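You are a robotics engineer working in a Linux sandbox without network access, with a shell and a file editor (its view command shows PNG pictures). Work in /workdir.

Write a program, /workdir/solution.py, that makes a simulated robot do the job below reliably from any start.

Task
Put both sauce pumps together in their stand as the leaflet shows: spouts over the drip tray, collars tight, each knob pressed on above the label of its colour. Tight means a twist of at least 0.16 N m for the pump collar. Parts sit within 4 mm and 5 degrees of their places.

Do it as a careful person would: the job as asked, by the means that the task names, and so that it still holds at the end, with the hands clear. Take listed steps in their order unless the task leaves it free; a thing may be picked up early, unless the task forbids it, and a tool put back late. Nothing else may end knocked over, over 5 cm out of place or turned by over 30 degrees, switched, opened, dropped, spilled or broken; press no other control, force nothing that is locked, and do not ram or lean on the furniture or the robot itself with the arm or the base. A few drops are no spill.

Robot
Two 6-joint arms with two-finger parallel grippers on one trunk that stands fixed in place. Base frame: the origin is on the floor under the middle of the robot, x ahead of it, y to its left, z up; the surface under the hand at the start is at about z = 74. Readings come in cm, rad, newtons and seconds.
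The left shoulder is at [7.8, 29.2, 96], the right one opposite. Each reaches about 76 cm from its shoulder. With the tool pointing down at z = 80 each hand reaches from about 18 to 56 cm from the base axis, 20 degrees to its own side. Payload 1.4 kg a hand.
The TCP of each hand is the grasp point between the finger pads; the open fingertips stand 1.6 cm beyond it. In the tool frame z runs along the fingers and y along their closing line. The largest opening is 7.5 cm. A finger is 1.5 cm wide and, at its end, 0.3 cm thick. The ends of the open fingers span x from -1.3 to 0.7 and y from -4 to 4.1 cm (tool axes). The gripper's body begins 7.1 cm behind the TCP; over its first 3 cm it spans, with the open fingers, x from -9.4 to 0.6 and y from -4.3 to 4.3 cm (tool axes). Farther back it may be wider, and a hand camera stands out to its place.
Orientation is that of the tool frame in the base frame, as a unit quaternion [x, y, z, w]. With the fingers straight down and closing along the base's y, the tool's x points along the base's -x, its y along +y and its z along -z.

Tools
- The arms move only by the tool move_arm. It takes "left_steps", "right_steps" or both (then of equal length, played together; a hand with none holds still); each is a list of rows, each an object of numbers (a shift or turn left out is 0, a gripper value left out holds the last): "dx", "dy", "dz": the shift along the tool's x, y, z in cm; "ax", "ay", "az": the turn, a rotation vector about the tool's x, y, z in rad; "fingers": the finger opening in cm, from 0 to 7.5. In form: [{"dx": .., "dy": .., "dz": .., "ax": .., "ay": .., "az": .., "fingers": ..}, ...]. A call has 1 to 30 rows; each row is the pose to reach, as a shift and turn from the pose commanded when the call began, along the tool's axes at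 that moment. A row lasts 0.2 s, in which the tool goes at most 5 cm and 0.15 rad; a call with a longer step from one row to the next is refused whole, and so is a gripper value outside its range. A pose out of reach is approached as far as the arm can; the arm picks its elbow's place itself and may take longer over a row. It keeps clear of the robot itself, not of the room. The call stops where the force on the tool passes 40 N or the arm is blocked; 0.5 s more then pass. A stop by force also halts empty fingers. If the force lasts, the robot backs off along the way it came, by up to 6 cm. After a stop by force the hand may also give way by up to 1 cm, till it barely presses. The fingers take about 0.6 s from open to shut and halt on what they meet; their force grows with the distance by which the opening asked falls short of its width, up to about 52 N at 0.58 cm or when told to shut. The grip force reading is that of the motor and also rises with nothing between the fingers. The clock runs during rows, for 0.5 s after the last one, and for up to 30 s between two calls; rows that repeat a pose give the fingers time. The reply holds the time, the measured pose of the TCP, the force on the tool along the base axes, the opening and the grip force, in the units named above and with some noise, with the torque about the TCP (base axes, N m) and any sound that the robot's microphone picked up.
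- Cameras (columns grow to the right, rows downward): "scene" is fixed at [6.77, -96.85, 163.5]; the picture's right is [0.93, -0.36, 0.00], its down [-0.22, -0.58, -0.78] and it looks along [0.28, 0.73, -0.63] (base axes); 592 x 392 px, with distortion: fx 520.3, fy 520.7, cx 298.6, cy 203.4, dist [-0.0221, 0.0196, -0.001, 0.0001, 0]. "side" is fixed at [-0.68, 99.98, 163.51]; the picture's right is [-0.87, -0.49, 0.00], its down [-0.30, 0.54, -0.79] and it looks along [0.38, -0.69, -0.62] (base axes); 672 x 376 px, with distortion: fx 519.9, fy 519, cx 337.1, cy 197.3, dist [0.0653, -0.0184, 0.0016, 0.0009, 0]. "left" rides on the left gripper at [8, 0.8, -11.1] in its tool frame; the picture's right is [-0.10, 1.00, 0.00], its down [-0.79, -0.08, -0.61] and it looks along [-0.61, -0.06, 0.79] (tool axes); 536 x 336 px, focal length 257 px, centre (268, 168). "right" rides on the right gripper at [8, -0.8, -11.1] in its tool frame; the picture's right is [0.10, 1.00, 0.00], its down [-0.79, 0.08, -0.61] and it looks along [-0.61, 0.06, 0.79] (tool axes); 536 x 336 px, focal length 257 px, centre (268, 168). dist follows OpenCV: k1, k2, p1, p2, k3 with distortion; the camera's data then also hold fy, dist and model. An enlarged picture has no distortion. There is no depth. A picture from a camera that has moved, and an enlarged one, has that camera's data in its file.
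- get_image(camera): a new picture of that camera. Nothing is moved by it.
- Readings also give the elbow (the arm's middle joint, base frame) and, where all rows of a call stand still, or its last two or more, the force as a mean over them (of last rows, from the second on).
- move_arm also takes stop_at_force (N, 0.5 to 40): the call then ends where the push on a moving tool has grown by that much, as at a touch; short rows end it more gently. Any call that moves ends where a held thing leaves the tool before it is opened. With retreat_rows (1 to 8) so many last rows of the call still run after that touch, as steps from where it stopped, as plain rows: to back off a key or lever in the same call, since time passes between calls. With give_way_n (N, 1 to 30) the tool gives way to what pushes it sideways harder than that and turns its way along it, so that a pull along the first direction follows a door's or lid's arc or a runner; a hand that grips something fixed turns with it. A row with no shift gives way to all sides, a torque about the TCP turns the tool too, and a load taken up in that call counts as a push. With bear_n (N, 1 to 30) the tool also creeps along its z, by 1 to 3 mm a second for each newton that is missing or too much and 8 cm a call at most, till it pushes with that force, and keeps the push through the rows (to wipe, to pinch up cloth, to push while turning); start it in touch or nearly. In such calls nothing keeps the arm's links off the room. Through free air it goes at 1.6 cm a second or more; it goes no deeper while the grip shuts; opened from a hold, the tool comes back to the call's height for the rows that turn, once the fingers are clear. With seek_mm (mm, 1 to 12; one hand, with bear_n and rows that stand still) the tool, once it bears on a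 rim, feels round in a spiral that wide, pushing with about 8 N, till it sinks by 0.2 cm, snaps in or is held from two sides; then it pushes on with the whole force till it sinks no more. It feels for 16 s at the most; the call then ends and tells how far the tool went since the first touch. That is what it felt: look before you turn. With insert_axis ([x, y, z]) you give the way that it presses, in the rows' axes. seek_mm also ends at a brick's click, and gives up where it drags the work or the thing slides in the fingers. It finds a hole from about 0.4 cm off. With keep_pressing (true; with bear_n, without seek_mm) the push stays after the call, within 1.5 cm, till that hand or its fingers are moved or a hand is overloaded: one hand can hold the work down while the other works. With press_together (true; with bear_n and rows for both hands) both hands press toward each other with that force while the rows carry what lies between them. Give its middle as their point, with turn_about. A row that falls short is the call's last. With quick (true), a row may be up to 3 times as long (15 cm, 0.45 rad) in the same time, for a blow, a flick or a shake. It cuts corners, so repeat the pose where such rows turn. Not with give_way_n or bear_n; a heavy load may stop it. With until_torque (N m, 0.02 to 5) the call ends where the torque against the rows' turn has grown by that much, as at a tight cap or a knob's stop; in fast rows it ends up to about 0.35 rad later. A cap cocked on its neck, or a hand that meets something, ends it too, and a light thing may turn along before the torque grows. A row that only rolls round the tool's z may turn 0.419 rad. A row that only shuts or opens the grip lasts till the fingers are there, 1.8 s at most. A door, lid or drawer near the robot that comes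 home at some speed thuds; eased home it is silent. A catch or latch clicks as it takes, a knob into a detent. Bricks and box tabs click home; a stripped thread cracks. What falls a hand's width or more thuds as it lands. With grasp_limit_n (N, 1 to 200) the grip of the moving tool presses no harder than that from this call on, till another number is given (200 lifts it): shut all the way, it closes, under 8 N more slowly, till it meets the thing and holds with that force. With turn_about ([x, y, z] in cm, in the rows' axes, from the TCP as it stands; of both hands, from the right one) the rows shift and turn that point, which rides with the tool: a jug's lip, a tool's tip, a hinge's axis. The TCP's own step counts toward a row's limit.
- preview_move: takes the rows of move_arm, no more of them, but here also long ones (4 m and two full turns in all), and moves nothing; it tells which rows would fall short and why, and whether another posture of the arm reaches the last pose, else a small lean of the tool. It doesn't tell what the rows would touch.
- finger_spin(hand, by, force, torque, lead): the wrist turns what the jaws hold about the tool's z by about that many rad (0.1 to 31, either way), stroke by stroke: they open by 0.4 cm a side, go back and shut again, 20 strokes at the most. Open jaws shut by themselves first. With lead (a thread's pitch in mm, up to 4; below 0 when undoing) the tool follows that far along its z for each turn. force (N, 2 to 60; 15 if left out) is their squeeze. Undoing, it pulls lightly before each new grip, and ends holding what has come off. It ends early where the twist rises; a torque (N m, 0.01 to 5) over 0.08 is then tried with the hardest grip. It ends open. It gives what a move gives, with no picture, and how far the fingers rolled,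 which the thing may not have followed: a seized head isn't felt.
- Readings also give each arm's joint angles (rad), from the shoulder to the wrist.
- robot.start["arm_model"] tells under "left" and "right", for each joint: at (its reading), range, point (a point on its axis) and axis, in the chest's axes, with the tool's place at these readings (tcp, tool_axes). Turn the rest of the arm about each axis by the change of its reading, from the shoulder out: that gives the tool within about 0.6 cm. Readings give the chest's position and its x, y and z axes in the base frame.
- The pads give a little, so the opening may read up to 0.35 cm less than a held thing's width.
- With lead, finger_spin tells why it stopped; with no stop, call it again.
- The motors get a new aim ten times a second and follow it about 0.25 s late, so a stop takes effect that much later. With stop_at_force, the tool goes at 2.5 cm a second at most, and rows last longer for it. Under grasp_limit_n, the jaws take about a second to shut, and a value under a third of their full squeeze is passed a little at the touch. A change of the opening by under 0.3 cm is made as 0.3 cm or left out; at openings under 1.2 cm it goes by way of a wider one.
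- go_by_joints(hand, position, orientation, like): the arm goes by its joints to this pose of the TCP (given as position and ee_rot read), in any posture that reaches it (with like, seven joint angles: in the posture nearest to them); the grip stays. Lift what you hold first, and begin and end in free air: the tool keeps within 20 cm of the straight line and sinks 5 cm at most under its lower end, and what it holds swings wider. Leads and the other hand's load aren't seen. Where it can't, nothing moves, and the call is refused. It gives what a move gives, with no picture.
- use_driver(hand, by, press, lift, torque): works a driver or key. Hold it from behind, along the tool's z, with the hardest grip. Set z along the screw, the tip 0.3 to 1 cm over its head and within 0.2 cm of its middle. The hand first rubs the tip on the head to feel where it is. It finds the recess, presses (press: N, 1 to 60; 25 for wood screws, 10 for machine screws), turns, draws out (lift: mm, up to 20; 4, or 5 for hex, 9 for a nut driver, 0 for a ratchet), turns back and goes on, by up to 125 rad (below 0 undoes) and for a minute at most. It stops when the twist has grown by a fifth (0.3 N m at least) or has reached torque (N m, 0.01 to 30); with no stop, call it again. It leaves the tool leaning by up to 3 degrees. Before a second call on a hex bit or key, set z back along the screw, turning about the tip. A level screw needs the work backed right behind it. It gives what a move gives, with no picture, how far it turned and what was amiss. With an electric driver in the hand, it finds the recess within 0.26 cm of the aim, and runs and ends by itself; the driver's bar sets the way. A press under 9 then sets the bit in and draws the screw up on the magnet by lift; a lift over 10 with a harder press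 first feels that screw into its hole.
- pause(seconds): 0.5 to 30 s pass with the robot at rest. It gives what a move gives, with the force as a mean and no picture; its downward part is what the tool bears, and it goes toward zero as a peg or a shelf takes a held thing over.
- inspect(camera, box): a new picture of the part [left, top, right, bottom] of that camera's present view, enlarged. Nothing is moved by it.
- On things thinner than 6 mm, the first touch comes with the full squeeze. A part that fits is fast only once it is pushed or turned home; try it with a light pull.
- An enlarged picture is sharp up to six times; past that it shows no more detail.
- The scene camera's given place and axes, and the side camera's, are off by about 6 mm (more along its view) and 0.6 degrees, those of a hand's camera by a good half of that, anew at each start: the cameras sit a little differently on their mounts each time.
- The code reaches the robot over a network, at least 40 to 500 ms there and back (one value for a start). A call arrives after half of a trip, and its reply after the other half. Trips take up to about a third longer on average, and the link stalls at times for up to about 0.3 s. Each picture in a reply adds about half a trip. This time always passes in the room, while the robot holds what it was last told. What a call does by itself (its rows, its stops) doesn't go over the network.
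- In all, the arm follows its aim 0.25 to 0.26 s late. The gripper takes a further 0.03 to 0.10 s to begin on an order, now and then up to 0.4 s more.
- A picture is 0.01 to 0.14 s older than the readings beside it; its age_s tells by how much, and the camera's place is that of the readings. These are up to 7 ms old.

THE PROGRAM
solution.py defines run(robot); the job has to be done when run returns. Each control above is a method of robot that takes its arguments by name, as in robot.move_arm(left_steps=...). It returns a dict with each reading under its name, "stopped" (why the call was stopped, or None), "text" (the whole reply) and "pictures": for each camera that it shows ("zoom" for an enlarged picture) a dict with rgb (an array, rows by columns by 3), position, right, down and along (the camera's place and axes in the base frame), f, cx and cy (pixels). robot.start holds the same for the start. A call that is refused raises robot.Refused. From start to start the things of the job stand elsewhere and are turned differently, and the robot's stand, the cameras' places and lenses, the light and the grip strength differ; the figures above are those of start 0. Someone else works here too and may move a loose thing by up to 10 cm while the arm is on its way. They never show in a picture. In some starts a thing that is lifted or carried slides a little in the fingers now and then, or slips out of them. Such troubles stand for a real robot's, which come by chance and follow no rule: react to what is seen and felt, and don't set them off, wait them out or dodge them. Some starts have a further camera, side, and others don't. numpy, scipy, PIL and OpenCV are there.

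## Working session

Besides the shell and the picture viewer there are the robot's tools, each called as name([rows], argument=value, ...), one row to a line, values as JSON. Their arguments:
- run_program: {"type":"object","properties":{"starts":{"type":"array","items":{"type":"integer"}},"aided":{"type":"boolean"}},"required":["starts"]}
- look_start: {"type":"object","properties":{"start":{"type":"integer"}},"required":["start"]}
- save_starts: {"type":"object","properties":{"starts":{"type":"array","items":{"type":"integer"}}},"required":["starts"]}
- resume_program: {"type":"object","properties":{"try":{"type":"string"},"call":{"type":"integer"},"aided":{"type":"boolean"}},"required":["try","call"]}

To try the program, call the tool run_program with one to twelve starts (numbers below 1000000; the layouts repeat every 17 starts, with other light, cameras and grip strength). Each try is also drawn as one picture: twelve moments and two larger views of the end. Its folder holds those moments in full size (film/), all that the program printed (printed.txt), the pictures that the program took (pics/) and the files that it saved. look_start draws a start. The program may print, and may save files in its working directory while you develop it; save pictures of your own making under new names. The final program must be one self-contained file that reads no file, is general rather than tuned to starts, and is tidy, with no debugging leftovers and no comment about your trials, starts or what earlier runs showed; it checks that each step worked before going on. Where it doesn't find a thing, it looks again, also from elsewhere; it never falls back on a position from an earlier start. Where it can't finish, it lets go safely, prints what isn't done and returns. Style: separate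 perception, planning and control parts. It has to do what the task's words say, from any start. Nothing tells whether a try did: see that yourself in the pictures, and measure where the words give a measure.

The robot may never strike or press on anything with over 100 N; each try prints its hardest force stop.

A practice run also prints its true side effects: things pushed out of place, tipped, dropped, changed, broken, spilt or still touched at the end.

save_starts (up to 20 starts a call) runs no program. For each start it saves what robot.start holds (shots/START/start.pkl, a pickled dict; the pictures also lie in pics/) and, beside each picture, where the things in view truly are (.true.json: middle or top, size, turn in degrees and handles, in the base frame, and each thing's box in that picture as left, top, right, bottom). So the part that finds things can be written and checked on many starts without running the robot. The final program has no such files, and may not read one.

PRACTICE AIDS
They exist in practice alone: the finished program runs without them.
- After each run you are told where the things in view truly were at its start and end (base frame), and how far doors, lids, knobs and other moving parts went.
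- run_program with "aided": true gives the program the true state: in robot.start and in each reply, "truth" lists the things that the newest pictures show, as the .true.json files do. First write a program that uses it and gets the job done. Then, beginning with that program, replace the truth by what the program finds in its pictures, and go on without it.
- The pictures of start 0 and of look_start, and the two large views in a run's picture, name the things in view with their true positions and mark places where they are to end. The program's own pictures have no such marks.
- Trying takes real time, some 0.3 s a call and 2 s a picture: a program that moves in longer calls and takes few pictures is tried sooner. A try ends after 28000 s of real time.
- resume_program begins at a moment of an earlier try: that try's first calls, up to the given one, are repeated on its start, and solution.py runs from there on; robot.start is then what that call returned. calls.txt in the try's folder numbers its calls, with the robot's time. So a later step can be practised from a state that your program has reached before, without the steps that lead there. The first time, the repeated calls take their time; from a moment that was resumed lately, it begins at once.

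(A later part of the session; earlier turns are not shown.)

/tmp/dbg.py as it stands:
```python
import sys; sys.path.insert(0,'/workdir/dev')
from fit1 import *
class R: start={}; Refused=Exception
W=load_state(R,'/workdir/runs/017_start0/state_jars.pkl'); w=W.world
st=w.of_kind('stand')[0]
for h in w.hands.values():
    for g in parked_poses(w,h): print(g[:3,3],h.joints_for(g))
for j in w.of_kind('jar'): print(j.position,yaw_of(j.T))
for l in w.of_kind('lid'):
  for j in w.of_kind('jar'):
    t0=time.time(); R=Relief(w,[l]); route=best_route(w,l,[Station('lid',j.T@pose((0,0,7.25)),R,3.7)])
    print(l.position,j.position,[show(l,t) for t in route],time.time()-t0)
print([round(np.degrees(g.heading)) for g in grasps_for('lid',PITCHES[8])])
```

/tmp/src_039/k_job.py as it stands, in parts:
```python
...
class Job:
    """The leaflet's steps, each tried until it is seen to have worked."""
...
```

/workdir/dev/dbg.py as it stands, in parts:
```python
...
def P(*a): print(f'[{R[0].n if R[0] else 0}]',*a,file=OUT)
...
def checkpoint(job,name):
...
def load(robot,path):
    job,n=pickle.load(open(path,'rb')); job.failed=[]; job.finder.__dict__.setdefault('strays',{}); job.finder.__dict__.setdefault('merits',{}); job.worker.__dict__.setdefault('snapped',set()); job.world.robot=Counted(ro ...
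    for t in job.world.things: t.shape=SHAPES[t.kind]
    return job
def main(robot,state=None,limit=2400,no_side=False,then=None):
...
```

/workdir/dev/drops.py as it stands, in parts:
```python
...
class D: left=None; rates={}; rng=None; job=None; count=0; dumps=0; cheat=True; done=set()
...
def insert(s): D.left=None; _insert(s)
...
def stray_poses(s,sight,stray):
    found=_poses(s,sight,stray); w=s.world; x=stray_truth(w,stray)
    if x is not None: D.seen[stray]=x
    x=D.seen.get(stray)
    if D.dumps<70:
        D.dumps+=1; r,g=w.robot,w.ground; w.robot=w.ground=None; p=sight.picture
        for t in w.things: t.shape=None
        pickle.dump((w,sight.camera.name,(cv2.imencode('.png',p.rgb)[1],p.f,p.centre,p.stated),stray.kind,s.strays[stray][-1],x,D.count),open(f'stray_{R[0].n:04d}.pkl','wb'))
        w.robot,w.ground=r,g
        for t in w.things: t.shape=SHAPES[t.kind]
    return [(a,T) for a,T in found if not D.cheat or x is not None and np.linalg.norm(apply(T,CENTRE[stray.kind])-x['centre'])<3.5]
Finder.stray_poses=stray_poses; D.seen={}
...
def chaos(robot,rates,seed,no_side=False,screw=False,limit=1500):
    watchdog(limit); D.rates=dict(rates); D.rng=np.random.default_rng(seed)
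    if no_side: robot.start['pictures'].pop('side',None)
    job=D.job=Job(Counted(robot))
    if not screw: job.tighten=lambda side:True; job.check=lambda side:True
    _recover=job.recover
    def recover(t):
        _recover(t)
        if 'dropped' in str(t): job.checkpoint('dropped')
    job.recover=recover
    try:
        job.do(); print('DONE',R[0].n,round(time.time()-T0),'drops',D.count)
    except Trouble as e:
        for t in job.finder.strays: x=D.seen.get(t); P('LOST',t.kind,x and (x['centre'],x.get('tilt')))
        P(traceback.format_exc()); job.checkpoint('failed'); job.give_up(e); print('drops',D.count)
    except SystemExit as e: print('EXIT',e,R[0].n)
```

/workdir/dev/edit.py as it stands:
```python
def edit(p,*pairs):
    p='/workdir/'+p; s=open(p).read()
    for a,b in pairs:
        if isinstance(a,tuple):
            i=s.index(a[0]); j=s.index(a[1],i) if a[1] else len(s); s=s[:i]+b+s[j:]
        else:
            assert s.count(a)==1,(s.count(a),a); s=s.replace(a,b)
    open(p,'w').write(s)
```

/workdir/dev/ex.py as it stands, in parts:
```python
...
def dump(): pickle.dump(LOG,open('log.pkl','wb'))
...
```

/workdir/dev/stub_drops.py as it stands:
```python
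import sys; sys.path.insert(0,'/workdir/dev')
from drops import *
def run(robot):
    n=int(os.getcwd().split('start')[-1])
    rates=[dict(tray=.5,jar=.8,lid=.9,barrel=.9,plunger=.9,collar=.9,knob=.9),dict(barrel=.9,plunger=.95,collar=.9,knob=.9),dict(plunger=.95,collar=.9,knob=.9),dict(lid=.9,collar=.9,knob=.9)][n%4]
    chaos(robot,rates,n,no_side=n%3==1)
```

run_program(starts=[109,110,111,112,113,114,116,117,118,119,120,121], aided=true)

```text
start 109: the program crashed; ended at 46 s after 37 calls; force stops 0; side effects: none; picture: runs/040_start109/film.png
truly, at the start (base frame, cm): sauce jar middle [61.5, 20.7, 78.0], turned 69.0 degrees; pump lid middle [70.9, 36.5, 76.8], turned 87.0 degrees; pump barrel middle [52.1, 37.3, 79.0], turned -26.0 degrees; pump plunger middle [45.5, 31.2, 81.1], turned -90.0 degrees; sauce jar middle [59.6, -17.1, 78.0], turned 164.0 degrees; pump lid middle [59.8, -32.4, 76.8], turned -105.0 degrees; pump barrel middle [52.7, 30.7, 79.0], turned 172.0 degrees; pump plunger middle [45.5, 20.2, 81.1], turned -90.0 degrees; drip tray middle [39.7, 3.5, 74.9], turned -82.0 degrees; pump collar middle [49.0, -19.9, 75.4], turned -129.0 degrees; red pump knob middle [38.6, -36.3, 75.5], turned -161.0 degrees; pump collar middle [37.9, -17.8, 75.4], turned 7.0 degrees; yellow pump knob middle [45.4, -28.6, 75.5], turned -73.0 degrees
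truly, at the end (base frame, cm): sauce jar middle [61.5, 20.7, 78.0], turned 69.0 degrees; pump lid middle [70.9, 36.5, 76.8], turned 87.0 degrees; pump barrel middle [52.1, 37.3, 79.0], turned -26.0 degrees; pump plunger middle [45.5, 31.2, 81.1], turned -90.0 degrees; sauce jar middle [59.6, -17.1, 78.0], turned 164.0 degrees; pump lid middle [59.8, -32.4, 76.8], turned -105.0 degrees; pump barrel middle [52.7, 30.7, 79.0], turned 172.0 degrees; pump plunger middle [45.5, 20.2, 81.1], turned -90.0 degrees; drip tray middle [39.7, 3.5, 74.9], turned -82.0 degrees; pump collar middle [49.0, -19.9, 75.4], turned -129.0 degrees; red pump knob middle [38.6, -36.3, 75.5], turned -161.0 degrees; pump collar middle [37.9, -17.8, 75.4], turned 7.0 degrees; yellow pump knob middle [45.4, -28.6, 75.5], turned -73.0 degrees; herb dip pot middle [54.5, 47.5, 75.1], turned -80.0 degrees; pizza box lid flap middle [51.5, 58.9, 74.1], turned to 0.0 degrees (shut 90.0, open 0.0); pizza box right lid wing middle [40.9, 69.7, 74.1], turned to 0.0 degrees (shut 90.0, open 0.0)
truly, parts that move: pizza box lid flap turns from 90 (shut) to 0 (open) degrees: 0 at the start, 0 to 0 on the way, 0 at the end; pizza box right lid wing turns from 90 (shut) to 0 (open) degrees: 0 at the start, 0 to 0 on the way, 0 at the end
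Traceback (most recent call last):
  File "solution.py", line 6, in run
    chaos(robot,rates,n,no_side=n%3==1)
    ~~~~~^^^^^^^^^^^^^^^^^^^^^^^^^^^^^^
  File "/workdir/dev/drops.py", line 63, in chaos
    job.do(); print('DONE',R[0].n,round(time.time()-T0),'drops',D.count)
    ~~~~~~^^
  File "/workdir/src/k_job.py", line 34, in do
    self.checkpoint("explored")  # build:drop
    ~~~~~~~~~~~~~~~^^^^^^^^^^^^
  File "/workdir/dev/dbg.py", line 91, in checkpoint
    pickle.dump((job,r.n),open(f'state_{r.n:04d}_{name}.pkl','wb')); w.robot=r; job.carry=c
    ~~~~~~~~~~~^^^^^^^^^^^^^^^^^^^^^^^^^^^^^^^^^^^^^^^^^^^^^^^^^^^^
AttributeError: Can't get local object 'chaos.<locals>.<lambda>'

start 110: the program crashed; ended at 59 s after 39 calls; force stops 0; side effects: none; picture: runs/040_start110/film.png
truly, at the start (base frame, cm): sauce jar middle [55.2, 19.0, 78.0], turned 162.0 degrees; pump lid middle [55.9, 33.8, 76.8], turned -85.0 degrees; pump barrel middle [40.6, 48.2, 79.0], turned 7.0 degrees; pump plunger middle [40.5, 31.2, 81.1], turned -90.0 degrees; sauce jar middle [60.1, -16.7, 78.0], turned 40.0 degrees; pump lid middle [55.3, -31.3, 76.8], turned -87.0 degrees; pump barrel middle [31.1, 21.8, 79.0], turned 127.0 degrees; pump plunger middle [40.5, 20.2, 81.1], turned -90.0 degrees; drip tray middle [35.0, -12.3, 74.9], turned -91.0 degrees; pump collar middle [47.1, -14.0, 75.4], turned 54.0 degrees; red pump knob middle [40.5, -35.2, 75.5], turned 90.0 degrees; pump collar middle [33.4, -36.2, 75.4], turned 9.0 degrees; yellow pump knob middle [43.1, -21.9, 75.5], turned 91.0 degrees; herb dip pot middle [49.5, 47.5, 75.1], turned -80.0 degrees; chilli dip pot middle [60.5, 47.5, 75.1], turned -105.0 degrees
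truly, at the end (base frame, cm): sauce jar middle [55.2, 19.0, 78.0], turned 162.0 degrees; pump lid middle [55.9, 33.8, 76.8], turned -85.0 degrees; pump barrel middle [40.6, 48.2, 79.0], turned 7.0 degrees; pump plunger middle [40.5, 31.2, 81.1], turned -90.0 degrees; sauce jar middle [60.1, -16.7, 78.0], turned 40.0 degrees; pump lid middle [55.3, -31.3, 76.8], turned -87.0 degrees; pump barrel middle [31.1, 21.8, 79.0], turned 127.0 degrees; pump plunger middle [40.5, 20.2, 81.1], turned -90.0 degrees; drip tray middle [35.0, -12.3, 74.9], turned -91.0 degrees; pump collar middle [47.1, -14.0, 75.4], turned 54.0 degrees; red pump knob middle [40.5, -35.2, 75.5], turned 90.0 degrees; pump collar middle [33.4, -36.2, 75.4], turned 9.0 degrees; yellow pump knob middle [43.1, -21.9, 75.5], turned 91.0 degrees; herb dip pot middle [49.5, 47.5, 75.1], turned -80.0 degrees; pizza box lid flap middle [46.5, 58.9, 74.1], turned to 0.0 degrees (shut 90.0, open 0.0); chilli dip pot middle [60.5, 47.5, 75.1], turned -105.0 degrees
truly, parts that move: pizza box lid flap turns from 90 (shut) to 0 (open) degrees: 0 at the start, 0 to 0 on the way, 0 at the end; pizza box right lid wing turns from 90 (shut) to 0 (open) degrees: 0 at the start, 0 to 0 on the way, 0 at the end
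Traceback (most recent call last):
  File "solution.py", line 6, in run
    chaos(robot,rates,n,no_side=n%3==1)
    ~~~~~^^^^^^^^^^^^^^^^^^^^^^^^^^^^^^
  File "/workdir/dev/drops.py", line 63, in chaos
    job.do(); print('DONE',R[0].n,round(time.time()-T0),'drops',D.count)
    ~~~~~~^^
  File "/workdir/src/k_job.py", line 34, in do
    self.checkpoint("explored")  # build:drop
    ~~~~~~~~~~~~~~~^^^^^^^^^^^^
  File "/workdir/dev/dbg.py", line 91, in checkpoint
    pickle.dump((job,r.n),open(f'state_{r.n:04d}_{name}.pkl','wb')); w.robot=r; job.carry=c
    ~~~~~~~~~~~^^^^^^^^^^^^^^^^^^^^^^^^^^^^^^^^^^^^^^^^^^^^^^^^^^^^
AttributeError: Can't get local object 'chaos.<locals>.<lambda>'

start 111: the program crashed; ended at 46 s after 39 calls; force stops 0; side effects: none; picture: runs/040_start111/film.png
truly, at the start (base frame, cm): sauce jar middle [51.8, 19.5, 78.0], turned 86.0 degrees; pump lid middle [54.4, 35.3, 76.8], turned -72.0 degrees; pump barrel middle [32.0, 47.0, 79.0], turned 94.0 degrees; pump plunger middle [40.5, 31.2, 81.1], turned -90.0 degrees; sauce jar middle [58.4, -16.5, 78.0], turned -93.0 degrees; pump lid middle [62.8, -29.8, 76.8], turned -90.0 degrees; pump barrel middle [75.3, 34.2, 79.0], turned 15.0 degrees; pump plunger middle [40.5, 20.2, 81.1], turned -90.0 degrees; drip tray middle [35.8, 3.4, 74.9], turned 86.0 degrees; pump collar middle [44.6, -17.0, 75.4], turned 81.0 degrees; red pump knob middle [39.9, -24.0, 75.5], turned -111.0 degrees; pump collar middle [47.2, -29.1, 75.4], turned -55.0 degrees; yellow pump knob middle [33.8, -11.6, 75.5], turned 170.0 degrees; pizza box right lid wing middle [35.9, 69.7, 74.1], turned to 0.0 degrees (shut 90.0, open 0.0); pizza box lid flap middle [46.5, 58.9, 74.1], turned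 to 0.0 degrees (shut 90.0, open 0.0); herb dip pot middle [49.5, 47.5, 75.1], turned -80.0 degrees
truly, at the end (base frame, cm): sauce jar middle [51.8, 19.5, 78.0], turned 86.0 degrees; pump lid middle [54.4, 35.3, 76.8], turned -72.0 degrees; pump barrel middle [32.0, 47.0, 79.0], turned 94.0 degrees; pump plunger middle [40.5, 31.2, 81.1], turned -90.0 degrees; sauce jar middle [58.4, -16.5, 78.0], turned -93.0 degrees; pump lid middle [62.8, -29.8, 76.8], turned -90.0 degrees; pump barrel middle [75.3, 34.2, 79.0], turned 15.0 degrees; pump plunger middle [40.5, 20.2, 81.1], turned -90.0 degrees; drip tray middle [35.8, 3.4, 74.9], turned 86.0 degrees; pump collar middle [44.6, -17.0, 75.4], turned 81.0 degrees; red pump knob middle [39.9, -24.0, 75.5], turned -111.0 degrees; pump collar middle [47.2, -29.1, 75.4], turned -55.0 degrees; yellow pump knob middle [33.8, -11.6, 75.5], turned 170.0 degrees; herb dip pot middle [49.5, 47.5, 75.1], turned -80.0 degrees; pizza box lid flap middle [46.5, 58.9, 74.1], turned to 0.0 degrees (shut 90.0, open 0.0); chilli dip pot middle [60.5, 47.5, 75.1], turned -105.0 degrees
truly, parts that move: pizza box right lid wing turns from 90 (shut) to 0 (open) degrees: 0 at the start, 0 to 0 on the way, 0 at the end; pizza box lid flap turns from 90 (shut) to 0 (open) degrees: 0 at the start, 0 to 0 on the way, 0 at the end
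Traceback (most recent call last):
  File "solution.py", line 6, in run
    chaos(robot,rates,n,no_side=n%3==1)
    ~~~~~^^^^^^^^^^^^^^^^^^^^^^^^^^^^^^
  File "/workdir/dev/drops.py", line 63, in chaos
    job.do(); print('DONE',R[0].n,round(time.time()-T0),'drops',D.count)
    ~~~~~~^^
  File "/workdir/src/k_job.py", line 34, in do
    self.checkpoint("explored")  # build:drop
    ~~~~~~~~~~~~~~~^^^^^^^^^^^^
  File "/workdir/dev/dbg.py", line 91, in checkpoint
    pickle.dump((job,r.n),open(f'state_{r.n:04d}_{name}.pkl','wb')); w.robot=r; job.carry=c
    ~~~~~~~~~~~^^^^^^^^^^^^^^^^^^^^^^^^^^^^^^^^^^^^^^^^^^^^^^^^^^^^
AttributeError: Can't get local object 'chaos.<locals>.<lambda>'

start 112: the program crashed; ended at 53 s after 38 calls; force stops 0; side effects: none; picture: runs/040_start112/film.png
truly, at the start (base frame, cm): sauce jar middle [56.2, 23.2, 78.0], turned 171.0 degrees; pump lid middle [79.3, 39.1, 76.8], turned 80.0 degrees; pump barrel middle [38.5, 20.8, 79.0], turned 112.0 degrees; pump plunger middle [45.5, 36.2, 81.1], turned -90.0 degrees; sauce jar middle [63.3, -11.3, 78.0], turned -179.0 degrees; pump lid middle [69.4, -30.6, 76.8], turned 32.0 degrees; pump barrel middle [38.7, 48.9, 79.0], turned 119.0 degrees; pump plunger middle [45.5, 25.2, 81.1], turned -90.0 degrees; drip tray middle [41.4, 5.2, 74.9], turned -86.0 degrees; pump collar middle [48.6, -9.8, 75.4], turned 59.0 degrees; red pump knob middle [35.7, -9.1, 75.5], turned 157.0 degrees; pump collar middle [46.6, -18.8, 75.4], turned 103.0 degrees; yellow pump knob middle [36.9, -20.0, 75.5], turned -6.0 degrees; herb dip pot middle [54.5, 52.5, 75.1], turned -80.0 degrees
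truly, at the end (base frame, cm): sauce jar middle [56.2, 23.2, 78.0], turned 171.0 degrees; pump lid middle [79.3, 39.1, 76.8], turned 80.0 degrees; pump barrel middle [38.5, 20.8, 79.0], turned 112.0 degrees; pump plunger middle [45.5, 36.2, 81.1], turned -90.0 degrees; sauce jar middle [63.3, -11.3, 78.0], turned -179.0 degrees; pump lid middle [69.4, -30.6, 76.8], turned 32.0 degrees; pump barrel middle [38.7, 48.9, 79.0], turned 119.0 degrees; pump plunger middle [45.5, 25.2, 81.1], turned -90.0 degrees; drip tray middle [41.4, 5.2, 74.9], turned -86.0 degrees; pump collar middle [48.6, -9.8, 75.4], turned 59.0 degrees; red pump knob middle [35.7, -9.1, 75.5], turned 157.0 degrees; pump collar middle [46.6, -18.8, 75.4], turned 103.0 degrees; yellow pump knob middle [36.9, -20.0, 75.5], turned -6.0 degrees; herb dip pot middle [54.5, 52.5, 75.1], turned -80.0 degrees
truly, parts that move: pizza box lid flap turns from 90 (shut) to 0 (open) degrees: 0 at the start, 0 to 0 on the way, 0 at the end
Traceback (most recent call last):
  File "solution.py", line 6, in run
    chaos(robot,rates,n,no_side=n%3==1)
    ~~~~~^^^^^^^^^^^^^^^^^^^^^^^^^^^^^^
  File "/workdir/dev/drops.py", line 63, in chaos
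    job.do(); print('DONE',R[0].n,round(time.time()-T0),'drops',D.count)
    ~~~~~~^^
  File "/workdir/src/k_job.py", line 34, in do
    self.checkpoint("explored")  # build:drop
    ~~~~~~~~~~~~~~~^^^^^^^^^^^^
  File "/workdir/dev/dbg.py", line 91, in checkpoint
    pickle.dump((job,r.n),open(f'state_{r.n:04d}_{name}.pkl','wb')); w.robot=r; job.carry=c
    ~~~~~~~~~~~^^^^^^^^^^^^^^^^^^^^^^^^^^^^^^^^^^^^^^^^^^^^^^^^^^^^
AttributeError: Can't get local object 'chaos.<locals>.<lambda>'

start 113: the program crashed; ended at 41 s after 39 calls; force stops 0; side effects: none; picture: runs/040_start113/film.png
truly, at the start (base frame, cm): sauce jar middle [63.9, 9.0, 78.0], turned 80.0 degrees; pump lid middle [59.0, 20.7, 76.8], turned -90.0 degrees; pump barrel middle [51.9, 8.1, 79.0], turned -91.0 degrees; pump plunger middle [45.5, 21.2, 81.1], turned -90.0 degrees; sauce jar middle [63.4, -27.3, 78.0], turned 47.0 degrees; pump lid middle [57.0, -45.5, 76.8], turned 53.0 degrees; pump barrel middle [37.7, 21.8, 79.0], turned 63.0 degrees; pump plunger middle [45.5, 10.2, 81.1], turned -90.0 degrees; drip tray middle [36.7, -13.4, 74.9], turned 94.0 degrees; pump collar middle [33.1, -30.7, 75.4], turned 116.0 degrees; red pump knob middle [47.8, -30.3, 75.5], turned -119.0 degrees; pump collar middle [43.4, -40.7, 75.4], turned 128.0 degrees; yellow pump knob middle [45.6, -11.3, 75.5], turned 71.0 degrees; pizza box right lid wing middle [40.9, 59.7, 74.1], turned to 0.0 degrees (shut 90.0, open 0.0); pizza box lid flap middle [51.5, 48.9, 74.1], turned to 0.0 degrees (shut 90.0, open 0.0); pizza box right back ear middle [40.0, 71.6, 74.1], turned to 0.0 degrees (shut 90.0, open 0.0)
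truly, at the end (base frame, cm): sauce jar middle [63.9, 9.0, 78.0], turned 80.0 degrees; pump lid middle [59.0, 20.7, 76.8], turned -90.0 degrees; pump barrel middle [51.9, 8.1, 79.0], turned -91.0 degrees; pump plunger middle [45.5, 21.2, 81.1], turned -90.0 degrees; sauce jar middle [63.4, -27.3, 78.0], turned 47.0 degrees; pump lid middle [57.0, -45.5, 76.8], turned 53.0 degrees; pump barrel middle [37.7, 21.8, 79.0], turned 63.0 degrees; pump plunger middle [45.5, 10.2, 81.1], turned -90.0 degrees; drip tray middle [36.7, -13.4, 74.9], turned 94.0 degrees; pump collar middle [33.1, -30.7, 75.4], turned 116.0 degrees; red pump knob middle [47.8, -30.3, 75.5], turned -119.0 degrees; pump collar middle [43.4, -40.7, 75.4], turned 128.0 degrees; yellow pump knob middle [45.6, -11.3, 75.5], turned 71.0 degrees; herb dip pot middle [54.5, 37.5, 75.1], turned -80.0 degrees; pizza box lid flap middle [51.5, 48.9, 74.1], turned to 0.0 degrees (shut 90.0, open 0.0); pizza box right lid wing middle [40.9, 59.7, 74.1], turned to 0.0 degrees (shut 90.0, open 0.0)
truly, parts that move: pizza box right lid wing turns from 90 (shut) to 0 (open) degrees: 0 at the start, 0 to 0 on the way, 0 at the end; pizza box lid flap turns from 90 (shut) to 0 (open) degrees: 0 at the start, 0 to 0 on the way, 0 at the end; pizza box right back ear turns from 90 (shut) to 0 (open) degrees: 0 at the start, 0 to 0 on the way, 0 at the end
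Traceback (most recent call last):
  File "solution.py", line 6, in run
    chaos(robot,rates,n,no_side=n%3==1)
    ~~~~~^^^^^^^^^^^^^^^^^^^^^^^^^^^^^^
  File "/workdir/dev/drops.py", line 63, in chaos
    job.do(); print('DONE',R[0].n,round(time.time()-T0),'drops',D.count)
    ~~~~~~^^
  File "/workdir/src/k_job.py", line 34, in do
    self.checkpoint("explored")  # build:drop
    ~~~~~~~~~~~~~~~^^^^^^^^^^^^
  File "/workdir/dev/dbg.py", line 91, in checkpoint
    pickle.dump((job,r.n),open(f'state_{r.n:04d}_{name}.pkl','wb')); w.robot=r; job.carry=c
    ~~~~~~~~~~~^^^^^^^^^^^^^^^^^^^^^^^^^^^^^^^^^^^^^^^^^^^^^^^^^^^^
AttributeError: Can't get local object 'chaos.<locals>.<lambda>'

start 114: the program crashed; ended at 49 s after 39 calls; force stops 0; side effects: none; picture: runs/040_start114/film.png
truly, at the start (base frame, cm): sauce jar middle [67.3, 12.8, 78.0], turned -106.0 degrees; pump lid middle [67.4, 29.0, 76.8], turned -71.0 degrees; pump barrel middle [54.0, 12.9, 79.0], turned -15.0 degrees; pump plunger middle [45.5, 26.2, 81.1], turned -90.0 degrees; sauce jar middle [68.6, -22.3, 78.0], turned 178.0 degrees; pump lid middle [61.9, -36.0, 76.8], turned -94.0 degrees; pump barrel middle [37.9, 23.0, 79.0], turned 103.0 degrees; pump plunger middle [45.5, 15.2, 81.1], turned -90.0 degrees; drip tray middle [41.1, -10.9, 74.9], turned 89.0 degrees; pump collar middle [56.3, -24.0, 75.4], turned -158.0 degrees; red pump knob middle [36.2, -34.8, 75.5], turned 135.0 degrees; pump collar middle [46.0, -26.8, 75.4], turned 23.0 degrees; yellow pump knob middle [47.3, -35.8, 75.5], turned -103.0 degrees; pizza box right lid wing middle [40.9, 64.7, 74.1], turned to 0.0 degrees (shut 90.0, open 0.0); pizza box lid flap middle [51.5, 53.9, 74.1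], turned to 0.0 degrees (shut 90.0, open 0.0); herb dip pot middle [54.5, 42.5, 75.1], turned -80.0 degrees
truly, at the end (base frame, cm): sauce jar middle [67.3, 12.8, 78.0], turned -106.0 degrees; pump lid middle [67.4, 29.0, 76.8], turned -71.0 degrees; pump barrel middle [54.0, 12.9, 79.0], turned -15.0 degrees; pump plunger middle [45.5, 26.2, 81.1], turned -90.0 degrees; sauce jar middle [68.6, -22.3, 78.0], turned 178.0 degrees; pump lid middle [61.9, -36.0, 76.8], turned -94.0 degrees; pump barrel middle [37.9, 23.0, 79.0], turned 103.0 degrees; pump plunger middle [45.5, 15.2, 81.1], turned -90.0 degrees; drip tray middle [41.1, -10.9, 74.9], turned 89.0 degrees; pump collar middle [56.3, -24.0, 75.4], turned -158.0 degrees; red pump knob middle [36.2, -34.8, 75.5], turned 135.0 degrees; pump collar middle [46.0, -26.8, 75.4], turned 23.0 degrees; yellow pump knob middle [47.3, -35.8, 75.5], turned -103.0 degrees; herb dip pot middle [54.5, 42.5, 75.1], turned -80.0 degrees; pizza box lid flap middle [51.5, 53.9, 74.1], turned to 0.0 degrees (shut 90.0, open 0.0); pizza box right lid wing middle [40.9, 64.7, 74.1], turned to 0.0 degrees (shut 90.0, open 0.0)
truly, parts that move: pizza box right lid wing turns from 90 (shut) to 0 (open) degrees: 0 at the start, 0 to 0 on the way, 0 at the end; pizza box lid flap turns from 90 (shut) to 0 (open) degrees: 0 at the start, 0 to 0 on the way, 0 at the end
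Traceback (most recent call last):
  File "solution.py", line 6, in run
    chaos(robot,rates,n,no_side=n%3==1)
    ~~~~~^^^^^^^^^^^^^^^^^^^^^^^^^^^^^^
  File "/workdir/dev/drops.py", line 63, in chaos
    job.do(); print('DONE',R[0].n,round(time.time()-T0),'drops',D.count)
    ~~~~~~^^
  File "/workdir/src/k_job.py", line 34, in do
    self.checkpoint("explored")  # build:drop
    ~~~~~~~~~~~~~~~^^^^^^^^^^^^
  File "/workdir/dev/dbg.py", line 91, in checkpoint
    pickle.dump((job,r.n),open(f'state_{r.n:04d}_{name}.pkl','wb')); w.robot=r; job.carry=c
    ~~~~~~~~~~~^^^^^^^^^^^^^^^^^^^^^^^^^^^^^^^^^^^^^^^^^^^^^^^^^^^^
AttributeError: Can't get local object 'chaos.<locals>.<lambda>'

start 116: the program crashed; ended at 53 s after 41 calls; force stops 0; side effects: none; picture: runs/040_start116/film.png
truly, at the start (base frame, cm): sauce jar middle [60.9, 10.0, 78.0], turned -9.0 degrees; pump lid middle [64.7, 22.9, 76.8], turned -91.0 degrees; pump barrel middle [52.9, 24.7, 79.0], turned -43.0 degrees; pump plunger middle [45.5, 21.2, 81.1], turned -90.0 degrees; sauce jar middle [60.7, -25.7, 78.0], turned -87.0 degrees; pump lid middle [66.7, -42.7, 76.8], turned 3.0 degrees; pump barrel middle [51.2, 10.2, 79.0], turned 37.0 degrees; pump plunger middle [45.5, 10.2, 81.1], turned -90.0 degrees; drip tray middle [37.2, -5.6, 74.9], turned 71.0 degrees; pump collar middle [40.2, -20.4, 75.4], turned 24.0 degrees; red pump knob middle [47.8, -19.1, 75.5], turned 29.0 degrees; pump collar middle [46.0, -31.5, 75.4], turned -143.0 degrees; yellow pump knob middle [56.0, -41.7, 75.5], turned -106.0 degrees; pizza box right lid wing middle [40.9, 59.7, 74.1], turned to 0.0 degrees (shut 90.0, open 0.0); pizza box lid flap middle [51.5, 48.9, 74.1], turned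 to 0.0 degrees (shut 90.0, open 0.0); herb dip pot middle [54.5, 37.5, 75.1], turned -80.0 degrees
truly, at the end (base frame, cm): sauce jar middle [60.9, 10.0, 78.0], turned -9.0 degrees; pump lid middle [64.7, 22.9, 76.8], turned -91.0 degrees; pump barrel middle [52.9, 24.7, 79.0], turned -43.0 degrees; pump plunger middle [45.5, 21.2, 81.1], turned -90.0 degrees; sauce jar middle [60.7, -25.7, 78.0], turned -87.0 degrees; pump lid middle [66.7, -42.7, 76.8], turned 3.0 degrees; pump barrel middle [51.2, 10.2, 79.0], turned 37.0 degrees; pump plunger middle [45.5, 10.2, 81.1], turned -90.0 degrees; drip tray middle [37.2, -5.6, 74.9], turned 71.0 degrees; pump collar middle [40.2, -20.4, 75.4], turned 24.0 degrees; red pump knob middle [47.8, -19.1, 75.5], turned 29.0 degrees; pump collar middle [46.0, -31.5, 75.4], turned -143.0 degrees; yellow pump knob middle [56.0, -41.7, 75.5], turned -106.0 degrees; herb dip pot middle [54.5, 37.5, 75.1], turned -80.0 degrees; pizza box lid flap middle [51.5, 48.9, 74.1], turned to 0.0 degrees (shut 90.0, open 0.0); pizza box right lid wing middle [40.9, 59.7, 74.1], turned to 0.0 degrees (shut 90.0, open 0.0)
truly, parts that move: pizza box right lid wing turns from 90 (shut) to 0 (open) degrees: 0 at the start, 0 to 0 on the way, 0 at the end; pizza box lid flap turns from 90 (shut) to 0 (open) degrees: 0 at the start, 0 to 0 on the way, 0 at the end
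Traceback (most recent call last):
  File "solution.py", line 6, in run
    chaos(robot,rates,n,no_side=n%3==1)
    ~~~~~^^^^^^^^^^^^^^^^^^^^^^^^^^^^^^
  File "/workdir/dev/drops.py", line 63, in chaos
    job.do(); print('DONE',R[0].n,round(time.time()-T0),'drops',D.count)
    ~~~~~~^^
  File "/workdir/src/k_job.py", line 34, in do
    self.checkpoint("explored")  # build:drop
    ~~~~~~~~~~~~~~~^^^^^^^^^^^^
  File "/workdir/dev/dbg.py", line 91, in checkpoint
    pickle.dump((job,r.n),open(f'state_{r.n:04d}_{name}.pkl','wb')); w.robot=r; job.carry=c
    ~~~~~~~~~~~^^^^^^^^^^^^^^^^^^^^^^^^^^^^^^^^^^^^^^^^^^^^^^^^^^^^
AttributeError: Can't get local object 'chaos.<locals>.<lambda>'

start 117: the program crashed; ended at 47 s after 41 calls; force stops 0; side effects: none; picture: runs/040_start117/film.png
truly, at the start (base frame, cm): sauce jar middle [37.1, 22.9, 78.0], turned 90.0 degrees; pump lid middle [67.4, 34.5, 76.8], turned -168.0 degrees; pump barrel middle [57.6, 29.8, 79.0], turned -15.0 degrees; pump plunger middle [45.5, 36.2, 81.1], turned -90.0 degrees; sauce jar middle [65.5, -10.5, 78.0], turned -64.0 degrees; pump lid middle [68.3, -27.9, 76.8], turned 44.0 degrees; pump barrel middle [54.9, 22.7, 79.0], turned -7.0 degrees; pump plunger middle [45.5, 25.2, 81.1], turned -90.0 degrees; drip tray middle [40.3, -1.5, 74.9], turned -121.0 degrees; pump collar middle [47.3, -17.5, 75.4], turned 50.0 degrees; red pump knob middle [37.8, -25.1, 75.5], turned -157.0 degrees; pump collar middle [50.0, -28.9, 75.4], turned 101.0 degrees; yellow pump knob middle [38.2, -34.1, 75.5], turned 18.0 degrees; herb dip pot middle [54.5, 52.5, 75.1], turned -80.0 degrees; pizza box right lid wing middle [40.9, 74.7, 74.1], turned to 0.0 degrees (shut 90.0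, open 0.0); pizza box lid flap middle [51.5, 63.9, 74.1], turned to 0.0 degrees (shut 90.0, open 0.0)
truly, at the end (base frame, cm): sauce jar middle [37.1, 22.9, 78.0], turned 90.0 degrees; pump lid middle [67.4, 34.5, 76.8], turned -168.0 degrees; pump barrel middle [57.6, 29.8, 79.0], turned -15.0 degrees; pump plunger middle [45.5, 36.2, 81.1], turned -90.0 degrees; sauce jar middle [65.5, -10.5, 78.0], turned -64.0 degrees; pump lid middle [68.3, -27.9, 76.8], turned 44.0 degrees; pump barrel middle [54.9, 22.7, 79.0], turned -7.0 degrees; pump plunger middle [45.5, 25.2, 81.1], turned -90.0 degrees; drip tray middle [40.3, -1.5, 74.9], turned -121.0 degrees; pump collar middle [47.3, -17.5, 75.4], turned 50.0 degrees; red pump knob middle [37.8, -25.1, 75.5], turned -157.0 degrees; pump collar middle [50.0, -28.9, 75.4], turned 101.0 degrees; yellow pump knob middle [38.2, -34.1, 75.5], turned 18.0 degrees; herb dip pot middle [54.5, 52.5, 75.1], turned -80.0 degrees
truly, parts that move: pizza box right lid wing turns from 90 (shut) to 0 (open) degrees: 0 at the start, 0 to 0 on the way, 0 at the end; pizza box lid flap turns from 90 (shut) to 0 (open) degrees: 0 at the start, 0 to 0 on the way, 0 at the end
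Traceback (most recent call last):
  File "solution.py", line 6, in run
    chaos(robot,rates,n,no_side=n%3==1)
    ~~~~~^^^^^^^^^^^^^^^^^^^^^^^^^^^^^^
  File "/workdir/dev/drops.py", line 63, in chaos
    job.do(); print('DONE',R[0].n,round(time.time()-T0),'drops',D.count)
    ~~~~~~^^
  File "/workdir/src/k_job.py", line 34, in do
    self.checkpoint("explored")  # build:drop
    ~~~~~~~~~~~~~~~^^^^^^^^^^^^
  File "/workdir/dev/dbg.py", line 91, in checkpoint
    pickle.dump((job,r.n),open(f'state_{r.n:04d}_{name}.pkl','wb')); w.robot=r; job.carry=c
    ~~~~~~~~~~~^^^^^^^^^^^^^^^^^^^^^^^^^^^^^^^^^^^^^^^^^^^^^^^^^^^^
AttributeError: Can't get local object 'chaos.<locals>.<lambda>'

start 118: the program crashed; ended at 40 s after 39 calls; force stops 0; side effects: none; picture: runs/040_start118/film.png
truly, at the start (base frame, cm): sauce jar middle [52.1, 19.0, 78.0], turned 62.0 degrees; pump lid middle [60.7, 34.3, 76.8], turned -110.0 degrees; pump barrel middle [31.5, 34.0, 79.0], turned -109.0 degrees; pump plunger middle [40.5, 31.2, 81.1], turned -90.0 degrees; sauce jar middle [62.8, -13.8, 78.0], turned -85.0 degrees; pump lid middle [67.7, -29.5, 76.8], turned 31.0 degrees; pump barrel middle [30.6, 19.2, 79.0], turned 113.0 degrees; pump plunger middle [40.5, 20.2, 81.1], turned -90.0 degrees; drip tray middle [36.0, 5.5, 74.9], turned -68.0 degrees; pump collar middle [33.7, -18.2, 75.4], turned -45.0 degrees; red pump knob middle [52.6, -23.8, 75.5], turned -118.0 degrees; pump collar middle [42.4, -32.4, 75.4], turned -44.0 degrees; yellow pump knob middle [33.6, -31.6, 75.5], turned 16.0 degrees; herb dip pot middle [49.5, 47.5, 75.1], turned -80.0 degrees; chilli dip pot middle [60.5, 47.5, 75.1], turned -105.0 degrees
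truly, at the end (base frame, cm): sauce jar middle [52.1, 19.0, 78.0], turned 62.0 degrees; pump lid middle [60.7, 34.3, 76.8], turned -110.0 degrees; pump barrel middle [31.5, 34.0, 79.0], turned -109.0 degrees; pump plunger middle [40.5, 31.2, 81.1], turned -90.0 degrees; sauce jar middle [62.8, -13.8, 78.0], turned -85.0 degrees; pump lid middle [67.7, -29.5, 76.8], turned 31.0 degrees; pump barrel middle [30.6, 19.2, 79.0], turned 113.0 degrees; pump plunger middle [40.5, 20.2, 81.1], turned -90.0 degrees; drip tray middle [36.0, 5.5, 74.9], turned -68.0 degrees; pump collar middle [33.7, -18.2, 75.4], turned -45.0 degrees; red pump knob middle [52.6, -23.8, 75.5], turned -118.0 degrees; pump collar middle [42.4, -32.4, 75.4], turned -44.0 degrees; yellow pump knob middle [33.6, -31.6, 75.5], turned 16.0 degrees; herb dip pot middle [49.5, 47.5, 75.1], turned -80.0 degrees; pizza box lid flap middle [46.5, 58.9, 74.1], turned to 0.0 degrees (shut 90.0, open 0.0); chilli dip pot middle [60.5, 47.5, 75.1], turned -105.0 degrees
truly, parts that move: pizza box lid flap turns from 90 (shut) to 0 (open) degrees: 0 at the start, 0 to 0 on the way, 0 at the end
Traceback (most recent call last):
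  File "solution.py", line 6, in run
    chaos(robot,rates,n,no_side=n%3==1)
    ~~~~~^^^^^^^^^^^^^^^^^^^^^^^^^^^^^^
  File "/workdir/dev/drops.py", line 63, in chaos
    job.do(); print('DONE',R[0].n,round(time.time()-T0),'drops',D.count)
    ~~~~~~^^
  File "/workdir/src/k_job.py", line 34, in do
    self.checkpoint("explored")  # build:drop
    ~~~~~~~~~~~~~~~^^^^^^^^^^^^
  File "/workdir/dev/dbg.py", line 91, in checkpoint
    pickle.dump((job,r.n),open(f'state_{r.n:04d}_{name}.pkl','wb')); w.robot=r; job.carry=c
    ~~~~~~~~~~~^^^^^^^^^^^^^^^^^^^^^^^^^^^^^^^^^^^^^^^^^^^^^^^^^^^^
AttributeError: Can't get local object 'chaos.<locals>.<lambda>'

start 119: the program crashed; ended at 51 s after 39 calls; force stops 0; side effects: none; picture: runs/040_start119/film.png
truly, at the start (base frame, cm): sauce jar middle [51.1, 17.2, 78.0], turned -96.0 degrees; pump lid middle [58.8, 34.0, 76.8], turned -5.0 degrees; pump barrel middle [38.3, 44.0, 79.0], turned -165.0 degrees; pump plunger middle [40.5, 31.2, 81.1], turned -90.0 degrees; sauce jar middle [50.1, -18.0, 78.0], turned -85.0 degrees; pump lid middle [69.8, -31.9, 76.8], turned 120.0 degrees; pump barrel middle [33.7, 26.4, 79.0], turned -94.0 degrees; pump plunger middle [40.5, 20.2, 81.1], turned -90.0 degrees; drip tray middle [35.2, 4.0, 74.9], turned -96.0 degrees; pump collar middle [39.3, -21.9, 75.4], turned 99.0 degrees; red pump knob middle [40.6, -28.7, 75.5], turned -77.0 degrees; pump collar middle [34.8, -14.4, 75.4], turned 107.0 degrees; yellow pump knob middle [32.8, -31.2, 75.5], turned -146.0 degrees; herb dip pot middle [49.5, 47.5, 75.1], turned -80.0 degrees; chilli dip pot middle [60.5, 47.5, 75.1], turned -105.0 degrees
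truly, at the end (base frame, cm): sauce jar middle [51.1, 17.2, 78.0], turned -96.0 degrees; pump lid middle [58.8, 34.0, 76.8], turned -5.0 degrees; pump barrel middle [38.3, 44.0, 79.0], turned -165.0 degrees; pump plunger middle [40.5, 31.2, 81.1], turned -90.0 degrees; sauce jar middle [50.1, -18.0, 78.0], turned -85.0 degrees; pump lid middle [69.8, -31.9, 76.8], turned 120.0 degrees; pump barrel middle [33.7, 26.4, 79.0], turned -94.0 degrees; pump plunger middle [40.5, 20.2, 81.1], turned -90.0 degrees; drip tray middle [35.2, 4.0, 74.9], turned -96.0 degrees; pump collar middle [39.3, -21.9, 75.4], turned 99.0 degrees; red pump knob middle [40.6, -28.7, 75.5], turned -77.0 degrees; pump collar middle [34.8, -14.4, 75.4], turned 107.0 degrees; yellow pump knob middle [32.8, -31.2, 75.5], turned -146.0 degrees; herb dip pot middle [49.5, 47.5, 75.1], turned -80.0 degrees; pizza box lid flap middle [46.5, 58.9, 74.1], turned to 0.0 degrees (shut 90.0, open 0.0); chilli dip pot middle [60.5, 47.5, 75.1], turned -105.0 degrees
truly, parts that move: pizza box lid flap turns from 90 (shut) to 0 (open) degrees: 0 at the start, 0 to 0 on the way, 0 at the end
Traceback (most recent call last):
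  File "solution.py", line 6, in run
    chaos(robot,rates,n,no_side=n%3==1)
    ~~~~~^^^^^^^^^^^^^^^^^^^^^^^^^^^^^^
  File "/workdir/dev/drops.py", line 63, in chaos
    job.do(); print('DONE',R[0].n,round(time.time()-T0),'drops',D.count)
    ~~~~~~^^
  File "/workdir/src/k_job.py", line 34, in do
    self.checkpoint("explored")  # build:drop
    ~~~~~~~~~~~~~~~^^^^^^^^^^^^
  File "/workdir/dev/dbg.py", line 91, in checkpoint
    pickle.dump((job,r.n),open(f'state_{r.n:04d}_{name}.pkl','wb')); w.robot=r; job.carry=c
    ~~~~~~~~~~~^^^^^^^^^^^^^^^^^^^^^^^^^^^^^^^^^^^^^^^^^^^^^^^^^^^^
AttributeError: Can't get local object 'chaos.<locals>.<lambda>'

start 120: the program crashed; ended at 41 s after 39 calls; force stops 0; side effects: none; picture: runs/040_start120/film.png
truly, at the start (base frame, cm): sauce jar middle [56.3, 25.2, 78.0], turned -85.0 degrees; pump lid middle [62.9, 39.1, 76.8], turned -109.0 degrees; pump barrel middle [47.3, 39.7, 79.0], turned 33.0 degrees; pump plunger middle [40.5, 36.2, 81.1], turned -90.0 degrees; sauce jar middle [60.5, -11.0, 78.0], turned 83.0 degrees; pump lid middle [56.7, -29.0, 76.8], turned 41.0 degrees; pump barrel middle [46.7, 2.1, 79.4], turned -30.0 degrees; pump plunger middle [40.5, 25.2, 81.1], turned -90.0 degrees; drip tray middle [37.7, 2.4, 74.9], turned -89.0 degrees; pump collar middle [30.5, 13.0, 75.4], turned 169.0 degrees; red pump knob middle [48.8, -16.0, 75.5], turned 156.0 degrees; pump collar middle [35.7, -21.5, 75.4], turned -90.0 degrees; yellow pump knob middle [42.3, -11.4, 75.5], turned -21.0 degrees; herb dip pot middle [49.5, 52.5, 75.1], turned -80.0 degrees; pizza box right lid wing middle [35.9, 74.7, 74.1], turned to 0.0 degrees (shut 90.0, open 0.0); pizza box lid flap middle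 [46.5, 63.9, 74.1], turned to 0.0 degrees (shut 90.0, open 0.0)
truly, at the end (base frame, cm): sauce jar middle [56.3, 25.2, 78.0], turned -85.0 degrees; pump lid middle [62.9, 39.1, 76.8], turned -109.0 degrees; pump barrel middle [47.3, 39.7, 79.0], turned 33.0 degrees; pump plunger middle [40.5, 36.2, 81.1], turned -90.0 degrees; sauce jar middle [60.5, -11.0, 78.0], turned 83.0 degrees; pump lid middle [56.7, -29.0, 76.8], turned 41.0 degrees; pump barrel middle [46.7, 2.1, 79.4], turned -30.0 degrees; pump plunger middle [40.5, 25.2, 81.1], turned -90.0 degrees; drip tray middle [37.7, 2.4, 74.9], turned -89.0 degrees; pump collar middle [30.5, 13.0, 75.4], turned 169.0 degrees; red pump knob middle [48.8, -16.0, 75.5], turned 156.0 degrees; pump collar middle [35.7, -21.5, 75.4], turned -90.0 degrees; yellow pump knob middle [42.3, -11.4, 75.5], turned -21.0 degrees; herb dip pot middle [49.5, 52.5, 75.1], turned -80.0 degrees; pizza box lid flap middle [46.5, 63.9, 74.1], turned to 0.0 degrees (shut 90.0, open 0.0); chilli dip pot middle [60.5, 52.5, 75.1], turned -105.0 degrees
truly, parts that move: pizza box right lid wing turns from 90 (shut) to 0 (open) degrees: 0 at the start, 0 to 0 on the way, 0 at the end; pizza box lid flap turns from 90 (shut) to 0 (open) degrees: 0 at the start, 0 to 0 on the way, 0 at the end
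Traceback (most recent call last):
  File "solution.py", line 6, in run
    chaos(robot,rates,n,no_side=n%3==1)
    ~~~~~^^^^^^^^^^^^^^^^^^^^^^^^^^^^^^
  File "/workdir/dev/drops.py", line 63, in chaos
    job.do(); print('DONE',R[0].n,round(time.time()-T0),'drops',D.count)
    ~~~~~~^^
  File "/workdir/src/k_job.py", line 34, in do
    self.checkpoint("explored")  # build:drop
    ~~~~~~~~~~~~~~~^^^^^^^^^^^^
  File "/workdir/dev/dbg.py", line 91, in checkpoint
    pickle.dump((job,r.n),open(f'state_{r.n:04d}_{name}.pkl','wb')); w.robot=r; job.carry=c
    ~~~~~~~~~~~^^^^^^^^^^^^^^^^^^^^^^^^^^^^^^^^^^^^^^^^^^^^^^^^^^^^
AttributeError: Can't get local object 'chaos.<locals>.<lambda>'

start 121: the program crashed; ended at 52 s after 37 calls; force stops 0; side effects: none; picture: runs/040_start121/film.png
truly, at the start (base frame, cm): sauce jar middle [47.0, 26.0, 78.0], turned -82.0 degrees; pump lid middle [49.3, 38.3, 76.8], turned -86.0 degrees; pump barrel middle [27.8, 24.7, 79.0], turned 152.0 degrees; pump plunger middle [35.5, 36.2, 81.1], turned -90.0 degrees; sauce jar middle [54.6, -14.5, 78.0], turned 92.0 degrees; pump lid middle [54.4, -26.3, 76.8], turned -86.0 degrees; pump barrel middle [59.2, 14.9, 79.0], turned -55.0 degrees; pump plunger middle [35.5, 25.2, 81.1], turned -90.0 degrees; drip tray middle [29.2, 7.3, 74.9], turned 91.0 degrees; pump collar middle [41.9, -8.5, 75.4], turned 173.0 degrees; red pump knob middle [31.5, -22.2, 75.5], turned 101.0 degrees; pump collar middle [26.9, -12.8, 75.4], turned 34.0 degrees; yellow pump knob middle [39.7, -24.1, 75.5], turned -123.0 degrees; herb dip pot middle [44.5, 52.5, 75.1], turned -80.0 degrees; chilli dip pot middle [55.5, 52.5, 75.1], turned -105.0 degrees
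truly, at the end (base frame, cm): sauce jar middle [47.0, 26.0, 78.0], turned -82.0 degrees; pump lid middle [49.3, 38.3, 76.8], turned -86.0 degrees; pump barrel middle [27.8, 24.7, 79.0], turned 152.0 degrees; pump plunger middle [35.5, 36.2, 81.1], turned -90.0 degrees; sauce jar middle [54.6, -14.5, 78.0], turned 92.0 degrees; pump lid middle [54.4, -26.3, 76.8], turned -86.0 degrees; pump barrel middle [59.2, 14.9, 79.0], turned -55.0 degrees; pump plunger middle [35.5, 25.2, 81.1], turned -90.0 degrees; drip tray middle [29.2, 7.3, 74.9], turned 91.0 degrees; pump collar middle [41.9, -8.5, 75.4], turned 173.0 degrees; red pump knob middle [31.5, -22.2, 75.5], turned 101.0 degrees; pump collar middle [26.9, -12.8, 75.4], turned 34.0 degrees; yellow pump knob middle [39.7, -24.1, 75.5], turned -123.0 degrees; herb dip pot middle [44.5, 52.5, 75.1], turned -80.0 degrees; pizza box lid flap middle [41.5, 63.9, 74.1], turned to 0.0 degrees (shut 90.0, open 0.0); chilli dip pot middle [55.5, 52.5, 75.1], turned -105.0 degrees
truly, parts that move: pizza box lid flap turns from 90 (shut) to 0 (open) degrees: 0 at the start, 0 to 0 on the way, 0 at the end
Traceback (most recent call last):
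  File "solution.py", line 6, in run
    chaos(robot,rates,n,no_side=n%3==1)
    ~~~~~^^^^^^^^^^^^^^^^^^^^^^^^^^^^^^
  File "/workdir/dev/drops.py", line 63, in chaos
    job.do(); print('DONE',R[0].n,round(time.time()-T0),'drops',D.count)
    ~~~~~~^^
  File "/workdir/src/k_job.py", line 34, in do
    self.checkpoint("explored")  # build:drop
    ~~~~~~~~~~~~~~~^^^^^^^^^^^^
  File "/workdir/dev/dbg.py", line 91, in checkpoint
    pickle.dump((job,r.n),open(f'state_{r.n:04d}_{name}.pkl','wb')); w.robot=r; job.carry=c
    ~~~~~~~~~~~^^^^^^^^^^^^^^^^^^^^^^^^^^^^^^^^^^^^^^^^^^^^^^^^^^^^
AttributeError: Can't get local object 'chaos.<locals>.<lambda>'
```

```bash
cd /workdir; rm -rf runs/040_*; python3 - <<'E'
import sys; sys.path.insert(0,'dev')
from edit import edit
edit('dev/drops.py',("    if not screw: job.tighten=lambda side:True; job.check=lambda side:True\n    _recover=job.recover\n    def recover(t):\n        _recover(t)\n        if 'dropped' in str(t): job.checkpoint('dropped')\n    job.recover=recover\n",
"    if not screw: Job.tighten=Job.check=lambda s,side:True\n    _recover=Job.recover\n    def recover(s,t):\n        _recover(s,t)\n        if 'dropped' in str(t): s.checkpoint('dropped')\n    Job.recover=recover\n"))
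edit('dev/dbg.py',("    for t in w.things: t.shape=None\n    pickle.dump((job,r.n)","    for t in w.things+list(job.finder.strays): t.shape=None\n    pickle.dump((job,r.n)"),
("    for t in w.things: t.shape=SHAPES[t.kind]\n    P('SAVED',name)","    for t in w.things+list(job.finder.strays): t.shape=SHAPES[t.kind]\n    P('SAVED',name)"),
("    for t in job.world.things: t.shape=SHAPES[t.kind]\n    return job","    for t in job.world.things+list(job.finder.strays): t.shape=SHAPES[t.kind]\n    return job"))
E
```

```text
(no output)
```

run_program(starts=[112], aided=true)

```text
start 112: the program ran to its end; ended at 265 s after 143 calls; force stops 0; side effects: none; picture: runs/041_start112/film.png
truly, at the start (base frame, cm): sauce jar middle [56.2, 23.2, 78.0], turned 171.0 degrees; pump lid middle [79.3, 39.1, 76.8], turned 80.0 degrees; pump barrel middle [38.5, 20.8, 79.0], turned 112.0 degrees; pump plunger middle [45.5, 36.2, 81.1], turned -90.0 degrees; sauce jar middle [63.3, -11.3, 78.0], turned -179.0 degrees; pump lid middle [69.4, -30.6, 76.8], turned 32.0 degrees; pump barrel middle [38.7, 48.9, 79.0], turned 119.0 degrees; pump plunger middle [45.5, 25.2, 81.1], turned -90.0 degrees; drip tray middle [41.4, 5.2, 74.9], turned -86.0 degrees; pump collar middle [48.6, -9.8, 75.4], turned 59.0 degrees; red pump knob middle [35.7, -9.1, 75.5], turned 157.0 degrees; pump collar middle [46.6, -18.8, 75.4], turned 103.0 degrees; yellow pump knob middle [36.9, -20.0, 75.5], turned -6.0 degrees; herb dip pot middle [54.5, 52.5, 75.1], turned -80.0 degrees
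truly, at the end (base frame, cm): sauce jar middle [56.2, 23.2, 78.0], turned 171.0 degrees; pump lid middle [79.3, 39.1, 76.8], turned 80.0 degrees; pump barrel middle [38.5, 20.8, 79.0], turned 112.0 degrees; pump plunger middle [45.5, 36.2, 81.1], turned -90.0 degrees; sauce jar middle [63.3, -11.3, 78.0], turned -179.0 degrees; pump lid middle [69.4, -30.6, 76.8], turned 32.0 degrees; pump barrel middle [38.7, 48.9, 79.0], turned 119.0 degrees; pump plunger middle [45.5, 25.2, 81.1], turned -90.0 degrees; drip tray middle [47.0, 5.7, 75.6], turned -90.0 degrees; pump collar middle [48.6, -9.8, 75.4], turned 59.0 degrees; red pump knob middle [35.7, -9.1, 75.5], turned 157.0 degrees; pump collar middle [46.6, -18.8, 75.4], turned 103.0 degrees; yellow pump knob middle [36.9, -20.0, 75.5], turned -6.0 degrees; herb dip pot middle [54.5, 52.5, 75.1], turned -80.0 degrees
truly, parts that move: pizza box lid flap turns from 90 (shut) to 0 (open) degrees: 0 at the start, 0 to 0 on the way, 0 at the end
54 TROUBLE dropped
Stopped: a tray has got lost. Not done: the drip tray, the jars, the lids, the barrels, the plungers, the collars, the knobs.
drops 1
```

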